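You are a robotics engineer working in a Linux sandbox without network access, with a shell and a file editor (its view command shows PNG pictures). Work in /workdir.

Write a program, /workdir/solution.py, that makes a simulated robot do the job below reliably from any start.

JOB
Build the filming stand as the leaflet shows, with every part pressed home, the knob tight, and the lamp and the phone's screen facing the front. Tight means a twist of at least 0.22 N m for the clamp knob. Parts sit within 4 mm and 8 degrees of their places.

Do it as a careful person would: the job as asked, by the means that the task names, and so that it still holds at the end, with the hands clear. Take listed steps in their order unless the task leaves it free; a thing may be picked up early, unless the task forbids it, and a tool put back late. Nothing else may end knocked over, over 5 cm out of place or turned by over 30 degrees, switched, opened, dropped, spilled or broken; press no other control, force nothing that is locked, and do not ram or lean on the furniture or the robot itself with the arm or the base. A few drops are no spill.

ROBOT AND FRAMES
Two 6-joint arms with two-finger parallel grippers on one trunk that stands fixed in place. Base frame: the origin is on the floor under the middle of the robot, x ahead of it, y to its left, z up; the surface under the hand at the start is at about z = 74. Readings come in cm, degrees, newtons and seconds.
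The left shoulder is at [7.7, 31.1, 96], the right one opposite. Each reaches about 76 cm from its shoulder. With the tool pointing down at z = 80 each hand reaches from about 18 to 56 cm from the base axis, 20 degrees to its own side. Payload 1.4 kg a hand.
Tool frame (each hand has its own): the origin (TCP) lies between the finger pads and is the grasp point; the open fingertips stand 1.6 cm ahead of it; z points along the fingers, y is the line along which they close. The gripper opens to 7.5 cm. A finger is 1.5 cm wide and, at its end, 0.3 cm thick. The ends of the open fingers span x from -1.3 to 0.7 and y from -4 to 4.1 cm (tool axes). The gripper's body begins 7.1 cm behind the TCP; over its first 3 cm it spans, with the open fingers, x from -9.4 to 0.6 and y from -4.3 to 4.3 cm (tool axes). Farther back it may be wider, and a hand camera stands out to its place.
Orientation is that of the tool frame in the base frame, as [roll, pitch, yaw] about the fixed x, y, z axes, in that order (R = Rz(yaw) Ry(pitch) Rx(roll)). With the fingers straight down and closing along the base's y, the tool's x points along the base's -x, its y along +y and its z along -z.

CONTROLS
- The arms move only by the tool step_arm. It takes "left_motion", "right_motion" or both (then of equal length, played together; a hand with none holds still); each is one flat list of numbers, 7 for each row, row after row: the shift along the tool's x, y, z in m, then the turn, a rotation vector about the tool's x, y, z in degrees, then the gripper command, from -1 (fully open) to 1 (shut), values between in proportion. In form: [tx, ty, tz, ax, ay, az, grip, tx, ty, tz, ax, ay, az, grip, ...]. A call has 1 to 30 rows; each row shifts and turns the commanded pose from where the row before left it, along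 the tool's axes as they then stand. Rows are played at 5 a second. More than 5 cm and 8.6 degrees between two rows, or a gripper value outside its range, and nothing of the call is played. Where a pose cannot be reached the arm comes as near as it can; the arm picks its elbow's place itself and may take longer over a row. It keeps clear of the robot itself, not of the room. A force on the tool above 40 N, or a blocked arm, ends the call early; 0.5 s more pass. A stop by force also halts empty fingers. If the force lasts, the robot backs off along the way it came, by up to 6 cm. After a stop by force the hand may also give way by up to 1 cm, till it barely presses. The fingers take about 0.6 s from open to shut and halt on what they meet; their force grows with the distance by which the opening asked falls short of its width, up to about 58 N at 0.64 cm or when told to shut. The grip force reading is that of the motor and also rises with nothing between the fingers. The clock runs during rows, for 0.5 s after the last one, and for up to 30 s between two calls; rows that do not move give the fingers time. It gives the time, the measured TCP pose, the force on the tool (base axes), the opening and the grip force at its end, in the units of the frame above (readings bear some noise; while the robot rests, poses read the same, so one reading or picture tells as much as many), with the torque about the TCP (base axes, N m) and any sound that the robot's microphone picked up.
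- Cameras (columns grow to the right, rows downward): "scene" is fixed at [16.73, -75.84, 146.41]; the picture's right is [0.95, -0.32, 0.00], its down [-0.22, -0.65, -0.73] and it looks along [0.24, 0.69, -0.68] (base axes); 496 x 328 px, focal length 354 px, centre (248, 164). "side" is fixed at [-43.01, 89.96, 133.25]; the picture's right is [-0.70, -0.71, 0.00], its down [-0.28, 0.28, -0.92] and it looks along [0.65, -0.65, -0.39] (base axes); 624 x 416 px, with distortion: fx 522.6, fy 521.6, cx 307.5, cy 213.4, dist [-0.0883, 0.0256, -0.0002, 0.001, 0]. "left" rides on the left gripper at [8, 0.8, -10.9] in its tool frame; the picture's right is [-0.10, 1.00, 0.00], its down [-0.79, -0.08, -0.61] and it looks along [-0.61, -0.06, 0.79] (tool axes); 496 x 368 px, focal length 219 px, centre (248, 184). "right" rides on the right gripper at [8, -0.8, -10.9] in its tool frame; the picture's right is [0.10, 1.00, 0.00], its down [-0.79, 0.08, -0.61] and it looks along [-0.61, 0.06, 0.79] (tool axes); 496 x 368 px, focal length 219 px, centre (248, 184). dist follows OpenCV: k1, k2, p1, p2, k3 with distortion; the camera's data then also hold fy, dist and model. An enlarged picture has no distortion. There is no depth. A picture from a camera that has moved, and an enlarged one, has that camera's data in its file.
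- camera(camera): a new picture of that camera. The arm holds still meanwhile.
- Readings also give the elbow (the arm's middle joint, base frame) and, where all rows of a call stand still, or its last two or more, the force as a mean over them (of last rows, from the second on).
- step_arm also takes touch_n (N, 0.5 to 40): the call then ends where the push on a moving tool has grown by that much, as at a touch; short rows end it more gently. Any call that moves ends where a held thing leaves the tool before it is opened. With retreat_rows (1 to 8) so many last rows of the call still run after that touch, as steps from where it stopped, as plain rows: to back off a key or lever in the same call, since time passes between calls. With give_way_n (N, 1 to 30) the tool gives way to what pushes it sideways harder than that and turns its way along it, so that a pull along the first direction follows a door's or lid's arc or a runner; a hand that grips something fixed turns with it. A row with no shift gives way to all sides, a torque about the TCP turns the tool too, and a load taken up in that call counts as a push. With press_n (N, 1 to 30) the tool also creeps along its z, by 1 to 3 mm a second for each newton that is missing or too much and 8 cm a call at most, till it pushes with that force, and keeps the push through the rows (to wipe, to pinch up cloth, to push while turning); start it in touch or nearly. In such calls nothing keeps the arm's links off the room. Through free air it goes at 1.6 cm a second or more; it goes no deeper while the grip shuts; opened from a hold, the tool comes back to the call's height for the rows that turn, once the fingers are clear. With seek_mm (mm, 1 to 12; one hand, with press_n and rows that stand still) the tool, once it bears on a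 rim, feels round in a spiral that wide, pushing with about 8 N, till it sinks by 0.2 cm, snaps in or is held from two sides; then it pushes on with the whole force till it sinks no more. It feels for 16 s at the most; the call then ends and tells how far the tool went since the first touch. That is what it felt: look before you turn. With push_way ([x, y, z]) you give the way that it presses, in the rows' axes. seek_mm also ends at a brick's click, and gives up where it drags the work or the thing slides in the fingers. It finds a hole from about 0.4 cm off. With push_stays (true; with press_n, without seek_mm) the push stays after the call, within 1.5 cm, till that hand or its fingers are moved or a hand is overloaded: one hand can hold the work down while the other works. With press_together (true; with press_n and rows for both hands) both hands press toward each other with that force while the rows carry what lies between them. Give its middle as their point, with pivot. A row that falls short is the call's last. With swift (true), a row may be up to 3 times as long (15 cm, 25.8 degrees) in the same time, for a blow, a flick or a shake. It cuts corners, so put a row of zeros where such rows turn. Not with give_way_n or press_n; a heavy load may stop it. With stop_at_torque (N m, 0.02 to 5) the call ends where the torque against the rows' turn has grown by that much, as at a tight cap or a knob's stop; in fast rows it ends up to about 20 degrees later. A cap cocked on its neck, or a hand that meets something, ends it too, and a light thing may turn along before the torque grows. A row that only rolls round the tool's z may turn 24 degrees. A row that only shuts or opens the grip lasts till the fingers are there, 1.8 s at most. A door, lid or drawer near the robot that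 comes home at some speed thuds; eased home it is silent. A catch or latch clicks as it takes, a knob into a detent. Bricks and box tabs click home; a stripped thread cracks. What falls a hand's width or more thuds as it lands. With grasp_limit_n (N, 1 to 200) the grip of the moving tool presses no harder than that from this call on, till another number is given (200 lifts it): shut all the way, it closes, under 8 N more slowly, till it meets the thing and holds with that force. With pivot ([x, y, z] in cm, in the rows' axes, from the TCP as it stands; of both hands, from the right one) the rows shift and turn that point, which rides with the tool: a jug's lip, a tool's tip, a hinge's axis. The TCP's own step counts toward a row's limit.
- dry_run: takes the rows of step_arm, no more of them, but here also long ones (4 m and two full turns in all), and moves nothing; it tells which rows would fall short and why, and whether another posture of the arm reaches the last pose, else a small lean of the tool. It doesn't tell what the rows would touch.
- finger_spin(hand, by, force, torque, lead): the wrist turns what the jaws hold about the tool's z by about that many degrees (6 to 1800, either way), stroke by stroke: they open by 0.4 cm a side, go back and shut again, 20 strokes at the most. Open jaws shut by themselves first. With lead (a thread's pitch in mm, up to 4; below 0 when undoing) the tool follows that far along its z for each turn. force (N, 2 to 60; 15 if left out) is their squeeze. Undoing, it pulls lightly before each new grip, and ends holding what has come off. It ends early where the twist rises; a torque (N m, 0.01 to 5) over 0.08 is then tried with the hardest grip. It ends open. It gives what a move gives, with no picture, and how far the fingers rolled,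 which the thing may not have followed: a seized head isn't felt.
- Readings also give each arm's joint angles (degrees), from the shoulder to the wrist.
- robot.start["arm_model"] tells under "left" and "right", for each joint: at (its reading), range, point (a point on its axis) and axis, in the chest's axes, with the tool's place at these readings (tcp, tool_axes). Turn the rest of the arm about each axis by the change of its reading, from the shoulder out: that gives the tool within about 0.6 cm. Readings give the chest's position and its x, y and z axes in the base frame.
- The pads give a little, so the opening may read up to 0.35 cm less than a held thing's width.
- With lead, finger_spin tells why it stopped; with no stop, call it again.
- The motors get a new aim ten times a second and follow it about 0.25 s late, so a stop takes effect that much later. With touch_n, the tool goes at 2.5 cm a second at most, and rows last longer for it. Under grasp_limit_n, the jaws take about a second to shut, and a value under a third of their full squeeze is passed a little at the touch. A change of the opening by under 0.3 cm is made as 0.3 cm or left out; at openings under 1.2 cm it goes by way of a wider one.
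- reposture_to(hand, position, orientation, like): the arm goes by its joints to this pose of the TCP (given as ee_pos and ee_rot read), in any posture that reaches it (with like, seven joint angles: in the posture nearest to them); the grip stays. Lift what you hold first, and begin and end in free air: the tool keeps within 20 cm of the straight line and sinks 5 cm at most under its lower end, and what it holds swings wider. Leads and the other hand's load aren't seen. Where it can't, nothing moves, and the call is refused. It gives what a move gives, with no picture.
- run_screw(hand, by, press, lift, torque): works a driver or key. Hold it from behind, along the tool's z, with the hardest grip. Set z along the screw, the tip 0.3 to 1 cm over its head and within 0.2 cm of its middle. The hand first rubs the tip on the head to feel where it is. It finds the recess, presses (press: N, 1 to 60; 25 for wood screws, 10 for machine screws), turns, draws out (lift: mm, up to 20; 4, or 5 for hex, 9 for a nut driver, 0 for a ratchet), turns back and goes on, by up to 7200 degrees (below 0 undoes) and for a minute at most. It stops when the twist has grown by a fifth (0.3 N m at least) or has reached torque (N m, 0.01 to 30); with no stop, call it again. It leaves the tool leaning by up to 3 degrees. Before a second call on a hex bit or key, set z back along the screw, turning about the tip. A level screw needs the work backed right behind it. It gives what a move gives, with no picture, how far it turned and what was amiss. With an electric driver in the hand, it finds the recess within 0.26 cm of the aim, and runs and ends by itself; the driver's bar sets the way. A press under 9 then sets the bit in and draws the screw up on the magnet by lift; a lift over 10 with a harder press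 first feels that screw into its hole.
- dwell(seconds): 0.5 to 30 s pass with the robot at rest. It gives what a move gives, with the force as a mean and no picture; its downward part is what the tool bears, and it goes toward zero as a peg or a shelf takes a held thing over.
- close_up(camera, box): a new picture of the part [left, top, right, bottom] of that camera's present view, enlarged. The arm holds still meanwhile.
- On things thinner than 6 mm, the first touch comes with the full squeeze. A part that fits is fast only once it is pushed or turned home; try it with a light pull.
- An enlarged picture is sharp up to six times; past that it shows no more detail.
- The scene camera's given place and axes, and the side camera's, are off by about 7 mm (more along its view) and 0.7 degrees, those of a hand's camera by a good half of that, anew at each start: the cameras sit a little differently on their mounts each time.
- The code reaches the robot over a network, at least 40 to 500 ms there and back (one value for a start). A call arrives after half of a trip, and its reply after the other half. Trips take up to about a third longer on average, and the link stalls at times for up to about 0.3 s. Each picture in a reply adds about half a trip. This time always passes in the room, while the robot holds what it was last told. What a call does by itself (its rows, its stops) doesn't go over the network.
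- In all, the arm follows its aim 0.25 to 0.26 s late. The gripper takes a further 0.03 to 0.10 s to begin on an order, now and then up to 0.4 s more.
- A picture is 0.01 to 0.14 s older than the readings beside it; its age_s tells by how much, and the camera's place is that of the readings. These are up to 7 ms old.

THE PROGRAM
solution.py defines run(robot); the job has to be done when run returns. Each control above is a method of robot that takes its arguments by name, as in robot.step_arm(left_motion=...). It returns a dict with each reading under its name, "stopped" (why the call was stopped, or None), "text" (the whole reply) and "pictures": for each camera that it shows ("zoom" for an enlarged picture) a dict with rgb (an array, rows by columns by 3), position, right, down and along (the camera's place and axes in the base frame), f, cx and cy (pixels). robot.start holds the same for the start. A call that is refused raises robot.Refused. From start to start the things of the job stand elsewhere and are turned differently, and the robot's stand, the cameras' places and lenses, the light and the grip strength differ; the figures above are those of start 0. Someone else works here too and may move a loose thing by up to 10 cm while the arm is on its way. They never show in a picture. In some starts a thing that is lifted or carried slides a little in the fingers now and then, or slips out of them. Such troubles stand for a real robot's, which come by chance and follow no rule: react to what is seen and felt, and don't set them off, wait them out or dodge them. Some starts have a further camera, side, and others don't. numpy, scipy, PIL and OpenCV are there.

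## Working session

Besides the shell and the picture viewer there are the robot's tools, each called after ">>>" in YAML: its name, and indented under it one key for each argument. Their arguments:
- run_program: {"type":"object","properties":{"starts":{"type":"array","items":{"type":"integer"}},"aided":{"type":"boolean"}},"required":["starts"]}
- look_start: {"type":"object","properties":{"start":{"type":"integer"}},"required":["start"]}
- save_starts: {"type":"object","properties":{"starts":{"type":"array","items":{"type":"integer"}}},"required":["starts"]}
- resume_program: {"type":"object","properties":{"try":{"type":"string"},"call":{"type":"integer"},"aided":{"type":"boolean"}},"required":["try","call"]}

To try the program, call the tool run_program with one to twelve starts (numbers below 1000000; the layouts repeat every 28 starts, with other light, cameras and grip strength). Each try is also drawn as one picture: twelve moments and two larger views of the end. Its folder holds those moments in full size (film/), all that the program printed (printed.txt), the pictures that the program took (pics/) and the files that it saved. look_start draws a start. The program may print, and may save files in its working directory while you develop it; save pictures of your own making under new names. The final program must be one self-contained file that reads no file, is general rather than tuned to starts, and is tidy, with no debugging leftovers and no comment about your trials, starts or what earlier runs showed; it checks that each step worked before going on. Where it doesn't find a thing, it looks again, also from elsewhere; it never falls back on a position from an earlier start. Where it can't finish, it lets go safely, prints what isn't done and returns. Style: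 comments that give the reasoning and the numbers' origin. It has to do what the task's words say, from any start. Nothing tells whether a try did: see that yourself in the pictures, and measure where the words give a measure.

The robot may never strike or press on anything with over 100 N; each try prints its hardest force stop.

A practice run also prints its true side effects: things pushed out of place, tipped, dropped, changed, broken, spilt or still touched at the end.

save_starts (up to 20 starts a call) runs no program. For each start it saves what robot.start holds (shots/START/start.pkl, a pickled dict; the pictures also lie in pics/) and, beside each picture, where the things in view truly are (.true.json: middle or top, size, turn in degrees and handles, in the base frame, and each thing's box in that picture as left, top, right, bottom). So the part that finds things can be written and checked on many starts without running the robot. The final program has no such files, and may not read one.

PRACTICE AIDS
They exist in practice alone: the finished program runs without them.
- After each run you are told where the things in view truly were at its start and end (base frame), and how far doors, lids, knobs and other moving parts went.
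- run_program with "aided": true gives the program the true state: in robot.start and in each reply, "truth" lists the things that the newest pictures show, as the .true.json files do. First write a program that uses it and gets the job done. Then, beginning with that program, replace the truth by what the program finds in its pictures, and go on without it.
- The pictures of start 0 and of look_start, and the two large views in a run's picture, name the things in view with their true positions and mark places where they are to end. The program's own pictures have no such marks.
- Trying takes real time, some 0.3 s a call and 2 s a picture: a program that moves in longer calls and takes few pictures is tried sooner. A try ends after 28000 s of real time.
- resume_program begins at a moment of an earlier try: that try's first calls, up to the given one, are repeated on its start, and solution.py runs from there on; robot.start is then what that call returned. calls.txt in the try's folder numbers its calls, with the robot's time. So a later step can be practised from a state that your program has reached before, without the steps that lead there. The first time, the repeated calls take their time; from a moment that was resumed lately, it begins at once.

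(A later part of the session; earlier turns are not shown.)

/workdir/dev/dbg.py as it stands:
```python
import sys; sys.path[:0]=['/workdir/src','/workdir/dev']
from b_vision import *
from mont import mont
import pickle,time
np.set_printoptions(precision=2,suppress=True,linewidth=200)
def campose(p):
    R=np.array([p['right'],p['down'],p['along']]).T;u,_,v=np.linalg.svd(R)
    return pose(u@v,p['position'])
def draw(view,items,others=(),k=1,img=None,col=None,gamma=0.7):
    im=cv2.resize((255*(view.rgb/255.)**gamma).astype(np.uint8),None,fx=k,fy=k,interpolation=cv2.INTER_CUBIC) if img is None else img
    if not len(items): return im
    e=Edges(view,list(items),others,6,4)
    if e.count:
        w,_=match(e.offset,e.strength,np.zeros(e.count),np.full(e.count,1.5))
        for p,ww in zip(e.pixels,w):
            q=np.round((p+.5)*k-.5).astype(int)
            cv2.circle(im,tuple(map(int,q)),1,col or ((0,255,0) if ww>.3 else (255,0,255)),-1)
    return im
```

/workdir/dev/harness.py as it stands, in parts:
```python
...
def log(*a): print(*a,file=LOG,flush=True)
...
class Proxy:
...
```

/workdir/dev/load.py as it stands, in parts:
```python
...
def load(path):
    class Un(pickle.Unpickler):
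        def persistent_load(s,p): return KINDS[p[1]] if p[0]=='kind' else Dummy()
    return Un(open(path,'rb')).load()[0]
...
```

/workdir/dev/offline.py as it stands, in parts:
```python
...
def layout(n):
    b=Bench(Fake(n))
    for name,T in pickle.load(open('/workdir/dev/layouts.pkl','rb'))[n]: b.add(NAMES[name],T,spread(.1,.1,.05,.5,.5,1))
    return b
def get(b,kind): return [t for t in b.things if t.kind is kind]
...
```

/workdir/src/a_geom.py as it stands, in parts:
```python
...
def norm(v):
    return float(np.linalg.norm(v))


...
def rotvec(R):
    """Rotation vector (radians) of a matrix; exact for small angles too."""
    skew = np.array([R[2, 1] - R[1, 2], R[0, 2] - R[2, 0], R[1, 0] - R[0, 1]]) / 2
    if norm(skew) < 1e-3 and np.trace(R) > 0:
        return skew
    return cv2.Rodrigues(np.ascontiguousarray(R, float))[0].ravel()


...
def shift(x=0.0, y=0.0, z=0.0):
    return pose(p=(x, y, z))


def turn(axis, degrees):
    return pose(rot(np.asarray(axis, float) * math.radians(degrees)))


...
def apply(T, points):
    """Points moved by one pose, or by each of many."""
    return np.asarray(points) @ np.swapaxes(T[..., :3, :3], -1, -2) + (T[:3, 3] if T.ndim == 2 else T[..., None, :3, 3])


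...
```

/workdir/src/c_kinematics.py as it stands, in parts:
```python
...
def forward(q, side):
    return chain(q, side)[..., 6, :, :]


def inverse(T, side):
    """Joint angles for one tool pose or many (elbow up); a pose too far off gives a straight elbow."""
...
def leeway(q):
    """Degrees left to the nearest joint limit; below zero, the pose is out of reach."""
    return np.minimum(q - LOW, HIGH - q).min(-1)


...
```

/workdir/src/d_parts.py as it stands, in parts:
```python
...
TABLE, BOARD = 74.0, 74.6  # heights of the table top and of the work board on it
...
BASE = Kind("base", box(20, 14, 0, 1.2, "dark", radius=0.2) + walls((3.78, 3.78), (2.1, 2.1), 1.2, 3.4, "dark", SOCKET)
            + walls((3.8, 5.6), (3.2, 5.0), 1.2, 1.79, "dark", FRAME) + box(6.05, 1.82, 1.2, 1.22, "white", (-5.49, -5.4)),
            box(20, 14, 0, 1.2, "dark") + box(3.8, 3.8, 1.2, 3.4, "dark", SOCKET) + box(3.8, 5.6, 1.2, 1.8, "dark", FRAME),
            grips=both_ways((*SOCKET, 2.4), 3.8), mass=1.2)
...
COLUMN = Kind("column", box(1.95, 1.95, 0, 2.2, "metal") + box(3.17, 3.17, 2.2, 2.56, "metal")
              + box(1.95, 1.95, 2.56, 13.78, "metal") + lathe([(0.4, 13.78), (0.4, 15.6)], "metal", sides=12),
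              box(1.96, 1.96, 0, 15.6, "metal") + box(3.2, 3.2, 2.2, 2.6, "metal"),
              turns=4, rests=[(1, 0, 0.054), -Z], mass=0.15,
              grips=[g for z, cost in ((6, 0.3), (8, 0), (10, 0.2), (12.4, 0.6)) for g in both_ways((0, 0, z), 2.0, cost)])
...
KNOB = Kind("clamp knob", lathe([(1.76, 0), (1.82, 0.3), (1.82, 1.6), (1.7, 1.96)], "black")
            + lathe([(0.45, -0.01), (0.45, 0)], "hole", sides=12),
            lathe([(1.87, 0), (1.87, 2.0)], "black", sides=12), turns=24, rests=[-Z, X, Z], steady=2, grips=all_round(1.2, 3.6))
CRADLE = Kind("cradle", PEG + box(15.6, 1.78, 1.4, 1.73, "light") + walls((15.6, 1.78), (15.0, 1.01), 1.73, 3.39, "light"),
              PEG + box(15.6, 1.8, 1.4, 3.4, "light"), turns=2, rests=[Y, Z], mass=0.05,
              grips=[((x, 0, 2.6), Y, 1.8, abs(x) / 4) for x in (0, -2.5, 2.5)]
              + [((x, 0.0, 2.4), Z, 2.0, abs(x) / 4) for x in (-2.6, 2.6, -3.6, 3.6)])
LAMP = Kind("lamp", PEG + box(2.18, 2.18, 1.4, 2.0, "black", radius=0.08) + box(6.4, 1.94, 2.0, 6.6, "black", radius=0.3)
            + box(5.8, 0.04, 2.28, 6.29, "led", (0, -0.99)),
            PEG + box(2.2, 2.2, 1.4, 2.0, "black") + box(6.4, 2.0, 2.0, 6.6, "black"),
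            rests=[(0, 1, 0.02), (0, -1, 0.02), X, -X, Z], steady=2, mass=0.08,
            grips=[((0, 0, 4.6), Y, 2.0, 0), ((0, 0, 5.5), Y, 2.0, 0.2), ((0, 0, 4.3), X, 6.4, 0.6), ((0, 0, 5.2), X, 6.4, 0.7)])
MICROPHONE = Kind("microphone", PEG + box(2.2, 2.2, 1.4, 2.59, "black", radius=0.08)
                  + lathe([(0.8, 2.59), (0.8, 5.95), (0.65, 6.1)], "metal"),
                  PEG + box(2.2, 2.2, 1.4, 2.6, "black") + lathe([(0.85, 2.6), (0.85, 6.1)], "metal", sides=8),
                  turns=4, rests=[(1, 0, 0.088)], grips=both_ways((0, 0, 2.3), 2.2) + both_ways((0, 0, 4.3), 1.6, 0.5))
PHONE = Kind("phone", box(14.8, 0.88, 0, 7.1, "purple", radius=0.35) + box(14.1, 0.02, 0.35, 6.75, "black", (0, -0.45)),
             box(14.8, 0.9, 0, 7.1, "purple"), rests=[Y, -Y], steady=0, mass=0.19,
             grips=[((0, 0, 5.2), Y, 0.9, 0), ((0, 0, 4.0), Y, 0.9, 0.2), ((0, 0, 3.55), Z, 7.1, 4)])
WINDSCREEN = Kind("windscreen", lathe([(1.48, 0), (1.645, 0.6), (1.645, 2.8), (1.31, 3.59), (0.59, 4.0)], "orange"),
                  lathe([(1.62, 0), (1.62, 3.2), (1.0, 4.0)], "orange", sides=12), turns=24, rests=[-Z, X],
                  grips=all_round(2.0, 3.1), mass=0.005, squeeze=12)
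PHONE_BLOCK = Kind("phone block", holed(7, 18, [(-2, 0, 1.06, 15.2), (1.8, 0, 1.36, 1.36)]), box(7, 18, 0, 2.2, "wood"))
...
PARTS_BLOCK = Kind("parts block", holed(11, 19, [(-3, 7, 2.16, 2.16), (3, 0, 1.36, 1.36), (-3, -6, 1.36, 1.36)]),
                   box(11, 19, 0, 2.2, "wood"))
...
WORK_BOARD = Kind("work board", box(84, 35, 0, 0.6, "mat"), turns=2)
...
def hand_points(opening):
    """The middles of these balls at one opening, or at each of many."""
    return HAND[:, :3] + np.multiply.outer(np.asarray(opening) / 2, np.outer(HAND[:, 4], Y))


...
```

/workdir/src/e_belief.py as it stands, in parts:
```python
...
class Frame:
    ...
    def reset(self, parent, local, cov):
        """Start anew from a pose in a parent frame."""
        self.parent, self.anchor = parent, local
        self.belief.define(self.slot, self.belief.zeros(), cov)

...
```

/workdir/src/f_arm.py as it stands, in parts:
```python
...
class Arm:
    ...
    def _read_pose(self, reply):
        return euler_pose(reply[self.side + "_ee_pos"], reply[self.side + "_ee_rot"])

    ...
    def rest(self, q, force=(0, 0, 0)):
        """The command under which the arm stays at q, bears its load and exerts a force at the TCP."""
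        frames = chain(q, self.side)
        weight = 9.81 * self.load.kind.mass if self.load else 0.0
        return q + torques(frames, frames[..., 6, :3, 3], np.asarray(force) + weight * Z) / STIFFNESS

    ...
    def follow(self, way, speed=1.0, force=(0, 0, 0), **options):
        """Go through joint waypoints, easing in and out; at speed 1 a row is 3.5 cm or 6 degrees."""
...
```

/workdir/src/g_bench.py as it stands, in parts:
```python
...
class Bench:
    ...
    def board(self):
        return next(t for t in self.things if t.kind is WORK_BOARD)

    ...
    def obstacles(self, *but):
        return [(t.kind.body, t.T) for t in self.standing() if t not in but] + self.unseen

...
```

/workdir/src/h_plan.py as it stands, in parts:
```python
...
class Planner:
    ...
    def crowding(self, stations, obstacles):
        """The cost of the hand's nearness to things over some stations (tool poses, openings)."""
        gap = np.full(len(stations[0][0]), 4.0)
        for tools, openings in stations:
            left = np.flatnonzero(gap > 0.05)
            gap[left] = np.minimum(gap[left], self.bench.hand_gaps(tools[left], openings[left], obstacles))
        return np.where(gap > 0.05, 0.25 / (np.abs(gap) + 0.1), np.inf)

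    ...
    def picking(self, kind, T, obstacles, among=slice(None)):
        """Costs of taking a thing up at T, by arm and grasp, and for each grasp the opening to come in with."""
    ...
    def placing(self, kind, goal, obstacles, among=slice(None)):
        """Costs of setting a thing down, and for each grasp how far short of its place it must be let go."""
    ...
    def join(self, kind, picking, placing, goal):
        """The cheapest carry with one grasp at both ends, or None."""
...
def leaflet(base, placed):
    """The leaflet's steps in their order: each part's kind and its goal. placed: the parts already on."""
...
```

View /workdir/v/a.png

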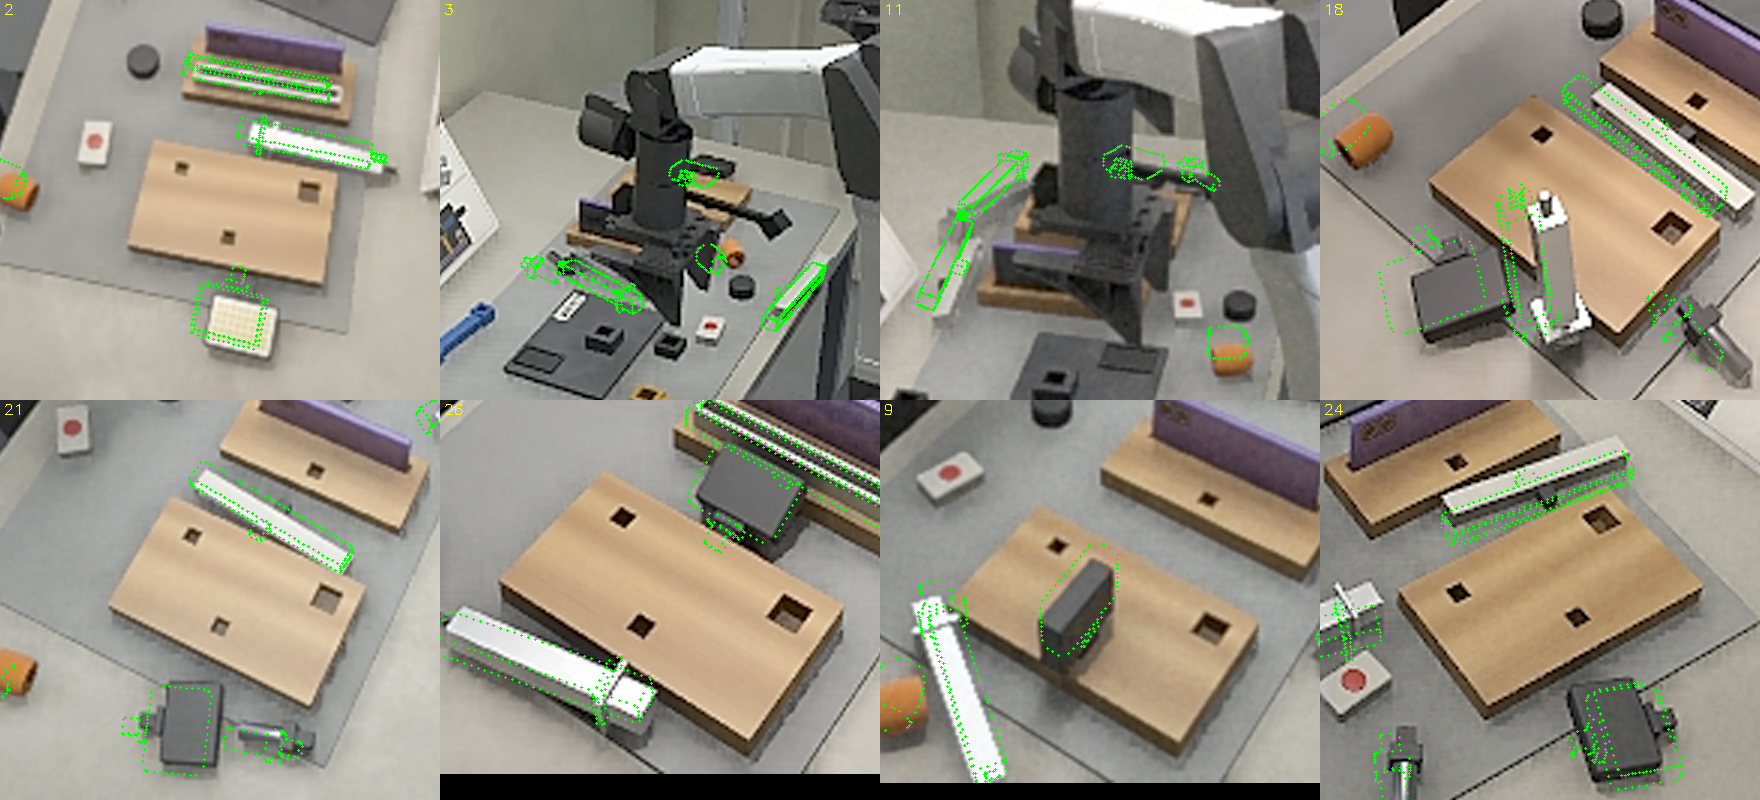

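```bash
cd /workdir && python3 - <<'E'
s=open('src/d_parts.py').read()
s=s.replace("""              grips=[((x, 0, 2.6), Y, 1.8, abs(x) / 4) for x in (0, -2.5, 2.5)]
              + [((x, 0.0, 2.4), Z, 2.0, abs(x) / 4) for x in (-2.6, 2.6, -3.6, 3.6)])""","""              grips=[((x, 0, 2.6), Y, 1.8, (x / 4) ** 2) for x in (0, -2.5, 2.5, -5, 5, -6.8, 6.8)]
              + [((x, 0, 2.4), Z, 2.0, (x / 4) ** 2) for x in (-2.6, 2.6, -3.8, 3.8, -5.5, 5.5)])""")
s=s.replace("""grips=[((0, 0, 5.2), Y, 0.9, 0), ((0, 0, 4.0), Y, 0.9, 0.2), ((0, 0, 3.55), Z, 7.1, 4)])""","""grips=[((x, 0, z), Y, 0.9, (x / 2.5) ** 2 + 0.2 * (z < 5)) for x in (0, -2, 2, -4, 4) for z in (5.4, 4.0)])""")
open('src/d_parts.py','w').write(s)
E
cat > dev/sites4.py <<'E'
from offline import *
from k_job import wrist_lever
I=np.eye(6)*.01
picks=[]
for n in range(28):
    b=layout(n);pl=Planner(b);ph=get(b,PHONE)[0];b.things=[t for t in b.things if t.kind in(WORK_BOARD,PHONE_BLOCK,PARTS_BLOCK)]
    picks.append(pl.picking(PHONE,ph.T,b.obstacles())[0])
picks=np.array(picks)
b=layout(8);pl=Planner(b);LV={}
def level(kind,rest):
    key=kind,rest.tobytes();G=grasps(kind)
    if key not in LV: LV[key]=pl.crowding([(shift(60,0,TABLE)@rest@G.poses,np.minimum(G.widths+1.1,WIDEST))],[])+(np.degrees(np.arccos(-(rest@G.poses)[:,2,2].clip(-1,1)))/40)**2
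    return LV[key]
f=lambda v:'-' if v>50 else f'{v:.0f}'
for x,y,yaw in eval(sys.argv[1]):
    b.board.reset(b.room,shift(x+7,0,TABLE)@turn(Z,-90),I)
    b.things=[b.board];base=b.add(BASE,shift(x,y,BOARD)@turn(Z,yaw)@shift(0,-2.5),I);placed={};o=[]
    for kind,goal in leaflet(base,placed):
        if kind in(COLUMN,KNOB,CRADLE,LAMP,MICROPHONE,WINDSCREEN,PHONE):
            G=grasps(kind);c,sh=pl.placing(kind,goal,b.obstacles());on=c[:,G.twins].min(1)
            if kind is PHONE:
                v=(picks+on).min((1,2));o.append(f'ph {np.isfinite(v).sum()}@{f(np.median(v))}')
            elif kind is KNOB: o.append('kn '+'/'.join(map(f,(on+np.where(G.poses[:,2,2]<-.999,0,99)).min(1))))
            else: o.append(kind.name[:2]+' '+','.join('/'.join(map(f,(on+level(kind,rest)+G.costs).min(1))) for rest in kind.rests[:2 if kind in(LAMP,WINDSCREEN) else 1]))
        th=b.add(kind,goal.T,I);th.reset(goal.parent,goal.local,I);placed[kind]=th
    print(x,y,yaw,*o,flush=True)
E
(./py dev/sites4.py "[(x,y,w) for x in (34,) for y in (4,10,16) for w in (-30,-45,-60,-75,-90,-135)]" > /tmp/o1 2>&1 &  ./py dev/sites4.py "[(x,y,w) for x in (41,) for y in (4,10,16) for w in (-30,-45,-60,-75,-90,-135)]" > /tmp/o2 2>&1; wait); cat /tmp/o1 /tmp/o2
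```

```text
34 4 -30 co 4/4 kn 1/1 mi 5/- la -/5,-/- cr -/- wi 1/1,3/- ph 21@2
34 4 -45 co 4/4 kn 1/1 mi 5/- la -/5,-/- cr -/- wi 1/1,3/- ph 28@2
34 4 -60 co 4/4 kn 1/1 mi 6/- la 6/5,-/- cr -/- wi 1/1,3/- ph 28@1
34 4 -75 co 4/4 kn 1/1 mi 5/- la 5/5,-/- cr -/- wi 1/1,3/- ph 28@1
34 4 -90 co 5/5 kn 1/1 mi 5/6 la 5/5,-/- cr -/- wi 1/1,3/- ph 28@1
34 4 -135 co 4/4 kn 1/1 mi 5/- la 5/-,-/7 cr -/- wi 1/1,3/3 ph 28@1
34 10 -30 co 4/5 kn 1/- mi 5/- la -/5,-/- cr -/- wi 1/1,3/- ph 4@-
34 10 -45 co 4/4 kn 1/- mi 5/- la -/5,-/- cr -/- wi 1/1,3/- ph 28@3
34 10 -60 co 4/4 kn 1/- mi 6/- la 5/5,-/- cr -/- wi 1/1,3/- ph 28@2
34 10 -75 co 4/5 kn 1/- mi 5/- la 5/5,-/- cr -/- wi 1/2,3/- ph 28@1
34 10 -90 co 4/5 kn 1/- mi 5/6 la 5/5,-/- cr -/- wi 1/2,3/- ph 28@1
34 10 -135 co 4/4 kn 1/- mi 5/- la 5/-,-/5 cr -/- wi 1/2,3/4 ph 28@2
34 16 -30 co 4/5 kn 1/- mi 5/- la -/5,-/- cr -/- wi 1/2,3/- ph 0@-
34 16 -45 co 4/5 kn 1/- mi 6/- la 5/5,-/- cr -/- wi 1/2,3/- ph 28@5
34 16 -60 co 4/4 kn 1/- mi 5/- la 5/5,-/- cr -/- wi 1/2,3/- ph 28@2
34 16 -75 co 4/5 kn 1/- mi 5/- la 5/5,-/- cr -/- wi 1/3,3/- ph 28@2
34 16 -90 co 4/4 kn 1/- mi 5/6 la 5/5,-/- cr -/- wi 1/-,3/- ph 28@2
34 16 -135 co 4/5 kn 1/- mi 5/- la 5/-,-/5 cr -/- wi 1/-,4/5 ph 28@3
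41 4 -30 co 4/4 kn 1/- mi 5/5 la -/5,-/- cr -/- wi 1/1,3/3 ph 11@-
41 4 -45 co 4/5 kn 1/- mi 5/5 la -/5,-/- cr -/- wi 1/1,3/3 ph 0@-
41 4 -60 co 4/4 kn 1/- mi 5/5 la -/5,-/- cr -/- wi 1/1,3/4 ph 28@2
41 4 -75 co 5/4 kn 1/- mi 5/5 la 5/5,-/- cr -/- wi 1/1,3/- ph 28@1
41 4 -90 co 5/5 kn 1/- mi 5/5 la 5/5,-/- cr -/- wi 1/2,3/- ph 28@1
41 4 -135 co 4/5 kn 1/- mi 5/- la 5/-,-/- cr -/- wi 1/2,3/5 ph 28@1
41 10 -30 co 4/5 kn 1/- mi 5/5 la -/5,-/- cr -/- wi 1/1,3/3 ph 0@-
41 10 -45 co 4/5 kn 1/- mi 5/5 la -/5,-/- cr -/- wi 1/2,3/4 ph 0@-
41 10 -60 co 4/4 kn 1/- mi 5/5 la 5/5,-/- cr -/- wi 1/2,3/- ph 28@3
41 10 -75 co 5/5 kn 1/- mi 5/5 la 5/5,-/- cr -/- wi 1/2,3/- ph 28@2
41 10 -90 co 4/5 kn 1/- mi 5/5 la 5/5,-/- cr -/- wi 1/4,3/- ph 28@2
41 10 -135 co 4/5 kn 1/- mi 5/- la 5/-,-/- cr -/- wi 1/-,4/5 ph 28@2
41 16 -30 co 4/5 kn 1/- mi 5/5 la -/5,-/- cr -/- wi 1/2,3/4 ph 0@-
41 16 -45 co 4/5 kn 1/- mi 5/5 la 5/5,-/- cr -/- wi 1/2,3/5 ph 0@-
41 16 -60 co 4/5 kn 1/- mi 5/5 la 5/5,-/- cr -/- wi 1/3,3/- ph 28@3
41 16 -75 co 4/5 kn 1/- mi 5/5 la 5/5,-/- cr -/- wi 1/-,3/- ph 28@2
41 16 -90 co 4/5 kn 1/- mi 5/6 la 5/5,-/- cr -/- wi 1/-,3/- ph 28@2
41 16 -135 co 4/5 kn 1/- mi 5/- la 5/-,-/6 cr -/- wi 1/-,4/5 ph 28@3
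```

```bash
cd /workdir && cat dev/trunk.py solution.py; grep -h -r "other arm" runs/*/log.txt runs/*/printed.txt 2>/dev/null | cut -c1-420 | head -5
```

```text
from offline import *
import re
D=pickle.load(open('runs/017_start7/dry.pkl','rb'));B=[];F=[]
for side,P,text in D:
    m=re.search(r"\(row (\d+): ([^;]*); short by ([\d.]+)",text)
    if not m: F.append((side,P[-1]));continue
    k=int(m[1])-1
    if 'body' in m[2] and k>8: B.append((side,shift(float(m[3]))@P[k]))
print(len(B),len(F))
def pts(side,T):
    fr=chain(inverse(T,side),side);return np.vstack([apply(T,hand_points(7.5)),arm_balls(fr)[3:LINK_BALLS]])*[1,SIDES[side],1]
R=np.r_[HAND[:,3],BALL_RADII[3:LINK_BALLS]]
PB=np.array([pts(*b) for b in B]);PF=np.array([pts(*b) for b in F])
# carve: free space is what the free poses sweep; show least x for y,z cells
allp=np.vstack([PB.reshape(-1,3),PF.reshape(-1,3)]);allr=np.tile(R,len(PB)+len(PF))
ys=np.arange(-20,62,5);zs=np.arange(72,118,3)
print('    ',' '.join(f'{y:3d}' for y in ys))
for z in zs[::-1]:
    print(f'{z:4d}',' '.join((lambda m:f'{(allp[m,0]-allr[m]).min():3.0f}' if m.any() else '  .')((abs(allp[:,1]-y)<2.5)&(abs(allp[:,2]-z)<1.5)) for y in ys))
pickle.dump((PB,PF,R),open('dev/trunk.pkl','wb'))
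import sys; sys.path[:0]=['/workdir/src','/workdir/dev']
import aid
def run(robot): aid.main(robot)
hover 127.9 C [36.  8. 79.] T [32.5   2.33 90.23] lag [  1.32  23.32 -13.26  -9.27   0.99   1.21] [0.2, -1.7, 1.7] None [('right hand out of reach, approached as far as the arm can', 'row 2 (row 2: the arm would meet the other arm; short by 1.6 cm and 0.0 degrees)'), ("right joints allow a turn about the tool's z of", [110.0, 0.0])]
touch 129.0 C [36.  8. 69.] T [32.6   2.37 90.04] lag [  1.29  34.92 -11.3  -22.58   0.73   1.2 ] [0.1, -1.4, 2.7] None [('right hand out of reach, approached as far as the arm can', 'row 2 (row 2: the arm would meet the other arm; short by 0.5 cm and 0.0 degrees)'), ("right joints allow a turn about the tool's z of", [110.0, 0.0])]
 up 132.1 C [ 32.59   2.38 100.01] T [32.53  2.42 90.02] lag [ -0.1    0.27 -23.25  22.98   0.     0.  ] [-0.5, -2.3, 0.6] None [('right hand out of reach, approached as far as the arm can', 'row 1 (row 1: the arm would meet the other arm; short by 0.6 cm and 0.0 degrees)'), ("right joints allow a turn about the tool's z of", [110.0, 0.0])]
```

```bash
cd /workdir && cat > solution.py <<'E'
import sys; sys.path[:0]=['/workdir/src','/workdir/dev']
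from exp import *
import re
def rows(poses,grip):
    return np.ravel([[*D[:3,3]/100,*np.degrees(rotvec(D[:3,:3])),grip] for D in inv(poses[:-1])@poses[1:]]).tolist()
def run(robot):
  try:
    n=int(os.getcwd().split('start')[-1]);raw=robot
    robot=Proxy(robot);b=Bench(robot);L,R=b.arms['left'],b.arms['right'];out=[]
    rng=np.random.default_rng(n)
    P=np.array([36,0,100.])
    def tool(side,tilt,az,roll):
        return shift(*P)@turn(Z,az)@turn(Y,180-tilt)@turn(Z,roll)
    L.opening=3.5;R.opening=2.0
    L.follow([inverse(shift(30,32,100)@turn(Y,180),'left')])
    for k in range(7):
        while True:
            TR=tool('right',rng.uniform(25,75),rng.uniform(40,130),rng.uniform(-180,180))
            if leeway(inverse(TR,'right'))>8: break
        R.follow([inverse(TR,'right')]);TR=R._read_pose(R.reply);T0=forward(L.aim,'left')
        for m in range(22):
            while True:
                TL=shift(*rng.normal(size=3)*2.5)@tool('left',rng.uniform(25,75),-rng.uniform(40,130),rng.uniform(-180,180))
                if min(leeway(inverse(TL@shift(z=z),'left')) for z in(-16,-8,0,2))>3: break
            S=TL@shift(z=-16)
            poses=np.array([*forward(np.linspace(inverse(T0,'left'),inverse(S,'left'),7),'left'),*[TL@shift(z=z) for z in np.arange(-15,3.)]])
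            r=raw.dry_run(left_motion=rows(poses,1-2*3.5/7.5))
            out.append((TR,poses,r['text']))
            if m<1 and k<2: log(r['text'][:500])
    pickle.dump(out,open('dry.pkl','wb'))
  except Exception: log(traceback.format_exc())
E
```

```text
(no output)
```

>>> run_program:
  starts: [7,8]
  aided: true

```text
start 7: the program ran to its end; ended at 48 s after 165 calls; force stops 0; side effects: none; picture: runs/024_start7/film.png
truly, at the start (base frame, cm): stand base middle [35.5, 3.3, 76.3], turned -88.0 degrees; spacer sleeve middle [31.8, 41.6, 75.5], turned 15.0 degrees; short stand arm middle [54.9, 30.7, 75.4], turned 179.0 degrees; spacer sleeve middle [22.4, 3.0, 75.5], turned 106.0 degrees; long stand arm middle [42.9, 26.0, 75.6], turned -119.0 degrees; spacer sleeve middle [20.2, 40.6, 75.5], turned 51.0 degrees; medium stand arm middle [23.7, 12.1, 75.6], turned 14.0 degrees; phone middle [42.0, -12.5, 78.6], turned -178.0 degrees; shutter remote middle [20.1, -30.5, 75.4], turned -45.0 degrees; square column middle [50.2, -3.6, 75.9], turned -73.0 degrees; clamp knob middle [28.9, -13.2, 75.6], turned -134.0 degrees; microphone middle [50.1, -36.4, 75.7], turned 175.0 degrees; foam windscreen middle [32.8, -47.6, 75.5], turned 96.0 degrees; video lamp middle [43.9, -40.4, 75.4], turned 179.0 degrees; phone cradle middle [19.7, -8.8, 75.5], turned 79.0 degrees; phone block middle [42.1, -14.5, 75.7], turned -88.0 degrees
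truly, at the end (base frame, cm): stand base middle [35.5, 3.3, 76.3], turned -88.0 degrees; spacer sleeve middle [31.8, 41.6, 75.5], turned 15.0 degrees; short stand arm middle [54.9, 30.7, 75.4], turned 179.0 degrees; spacer sleeve middle [22.4, 3.0, 75.5], turned 106.0 degrees; long stand arm middle [42.9, 26.0, 75.6], turned -119.0 degrees; spacer sleeve middle [20.2, 40.6, 75.5], turned 51.0 degrees; medium stand arm middle [23.7, 12.1, 75.6], turned 14.0 degrees; phone middle [42.0, -12.5, 78.6], turned -178.0 degrees; shutter remote middle [20.1, -30.5, 75.4], turned -45.0 degrees; square column middle [50.2, -3.6, 75.9], turned -73.0 degrees; clamp knob middle [28.9, -13.2, 75.6], turned -134.0 degrees; microphone middle [50.1, -36.4, 75.7], turned 175.0 degrees; foam windscreen middle [32.8, -47.6, 75.5], turned 96.0 degrees; video lamp middle [43.9, -40.4, 75.4], turned 179.0 degrees; phone cradle middle [19.7, -8.8, 75.5], turned 79.0 degrees; work board middle [35.5, 3.3, 74.3], turned -88.0 degrees

start 8: the program ran to its end; ended at 52 s after 165 calls; force stops 0; side effects: none; picture: runs/024_start8/film.png
truly, at the start (base frame, cm): stand base middle [44.6, 5.6, 76.3], turned -91.0 degrees; spacer sleeve middle [40.6, 39.4, 75.5], turned -56.0 degrees; short stand arm middle [61.5, 29.2, 75.6], turned 88.0 degrees; spacer sleeve middle [31.3, 4.0, 75.5], turned -174.0 degrees; long stand arm middle [54.1, 38.6, 75.6], turned 96.0 degrees; spacer sleeve middle [35.2, 25.6, 75.5], turned 66.0 degrees; medium stand arm middle [56.0, 9.4, 75.6], turned -7.0 degrees; phone middle [50.4, -10.5, 78.6], turned 179.0 degrees; shutter remote middle [34.1, -33.2, 75.4], turned -113.0 degrees; square column middle [26.8, -29.9, 75.9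], turned 99.0 degrees; clamp knob middle [31.5, -7.6, 75.6], turned 118.0 degrees; microphone middle [63.4, -2.7, 75.2], turned 42.0 degrees; foam windscreen middle [66.0, -24.7, 75.5], turned 75.0 degrees; video lamp middle [49.2, -30.5, 78.7], turned -91.0 degrees; phone cradle middle [50.4, -14.3, 77.1], turned -1.0 degrees; parts block middle [49.2, -27.5, 75.7], turned -91.0 degrees
truly, at the end (base frame, cm): stand base middle [44.6, 5.6, 76.3], turned -91.0 degrees; spacer sleeve middle [40.6, 39.4, 75.5], turned -56.0 degrees; short stand arm middle [61.5, 29.2, 75.6], turned 88.0 degrees; spacer sleeve middle [31.3, 4.0, 75.5], turned -174.0 degrees; long stand arm middle [54.1, 38.6, 75.6], turned 96.0 degrees; spacer sleeve middle [35.2, 25.6, 75.5], turned 66.0 degrees; medium stand arm middle [56.0, 9.4, 75.6], turned -7.0 degrees; phone middle [50.4, -10.5, 78.6], turned 179.0 degrees; shutter remote middle [34.1, -33.2, 75.4], turned -113.0 degrees; square column middle [26.8, -29.9, 75.9], turned 99.0 degrees; clamp knob middle [31.5, -7.6, 75.6], turned 118.0 degrees; microphone middle [63.4, -2.7, 75.2], turned 42.0 degrees; foam windscreen middle [66.0, -24.7, 75.5], turned 75.0 degrees; video lamp middle [49.2, -30.5, 78.7], turned -91.0 degrees; phone cradle middle [50.4, -14.3, 77.1], turned -1.0 degrees; work board middle [44.6, 5.6, 74.3], turned -91.0 degrees
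```

```bash
cd /workdir && cat runs/024_start7/log.txt | head; cat > dev/t9.py <<'E'
from offline import *
import re,collections
D=sum([pickle.load(open(f'runs/024_start{n}/dry.pkl','rb')) for n in(7,8)],[]);rows=[];C=collections.Counter()
for TR,P,text in D:
    m=re.search(r"\(row (\d+): ([^;]*); short by ([\d.]+)",text)
    C[m[2] if m else None]+=1
    if m and ('other arm' not in m[2] or int(m[1])<8): continue
    T=P[int(m[1])]@shift(z=-float(m[3])) if m else P[-1]
    a,b=apply(TR,hand_points(2.0)),apply(T,hand_points(3.5))
    d=np.linalg.norm(a[:,None]-b,axis=-1)-HAND[:,3,None]-HAND[:,3];i,j=np.unravel_index(d.argmin(),d.shape)
    rows.append((bool(m),d.min(),norm(T[:3,3]-TR[:3,3]),HAND[i,2],HAND[j,2]))
print(C);R=np.array(rows)
for hit in(1,0):
    r=R[R[:,0]==hit];print(hit,len(r),'gap',np.percentile(r[:,1],[0,5,25,50,75,95,100]) if len(r) else '','tcp',np.percentile(r[:,2],[0,5,25,50,75,95,100]) if len(r) else '')
r=R[R[:,0]==1];tips=(r[:,3]>-2)&(r[:,4]>-2)
print(np.percentile(r[tips,1],[0,5,25,50,75,95,100]),np.percentile(r[~tips,1],[0,5,25,50,75,95,100]),tips.sum())
E
./py dev/t9.py
```

```text
every row is in reach
every row is in reach
Counter({None: 265, 'the arm would meet the other arm': 43})
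1 39 gap [-1.11 -0.88 -0.78 -0.55 -0.25  1.94  4.41] tcp [ 1.65  2.22  3.46  6.2   9.08 13.75 15.95]
0 265 gap [-1.17 -0.94 -0.56 -0.26  0.01  1.16  3.86] tcp [0.7  1.71 2.87 4.23 5.51 7.32 9.27]
[-0.07 -0.02  0.14  0.34  0.54  0.7   0.74] [-1.11 -0.89 -0.78 -0.58 -0.27  2.13  4.41] 2
```

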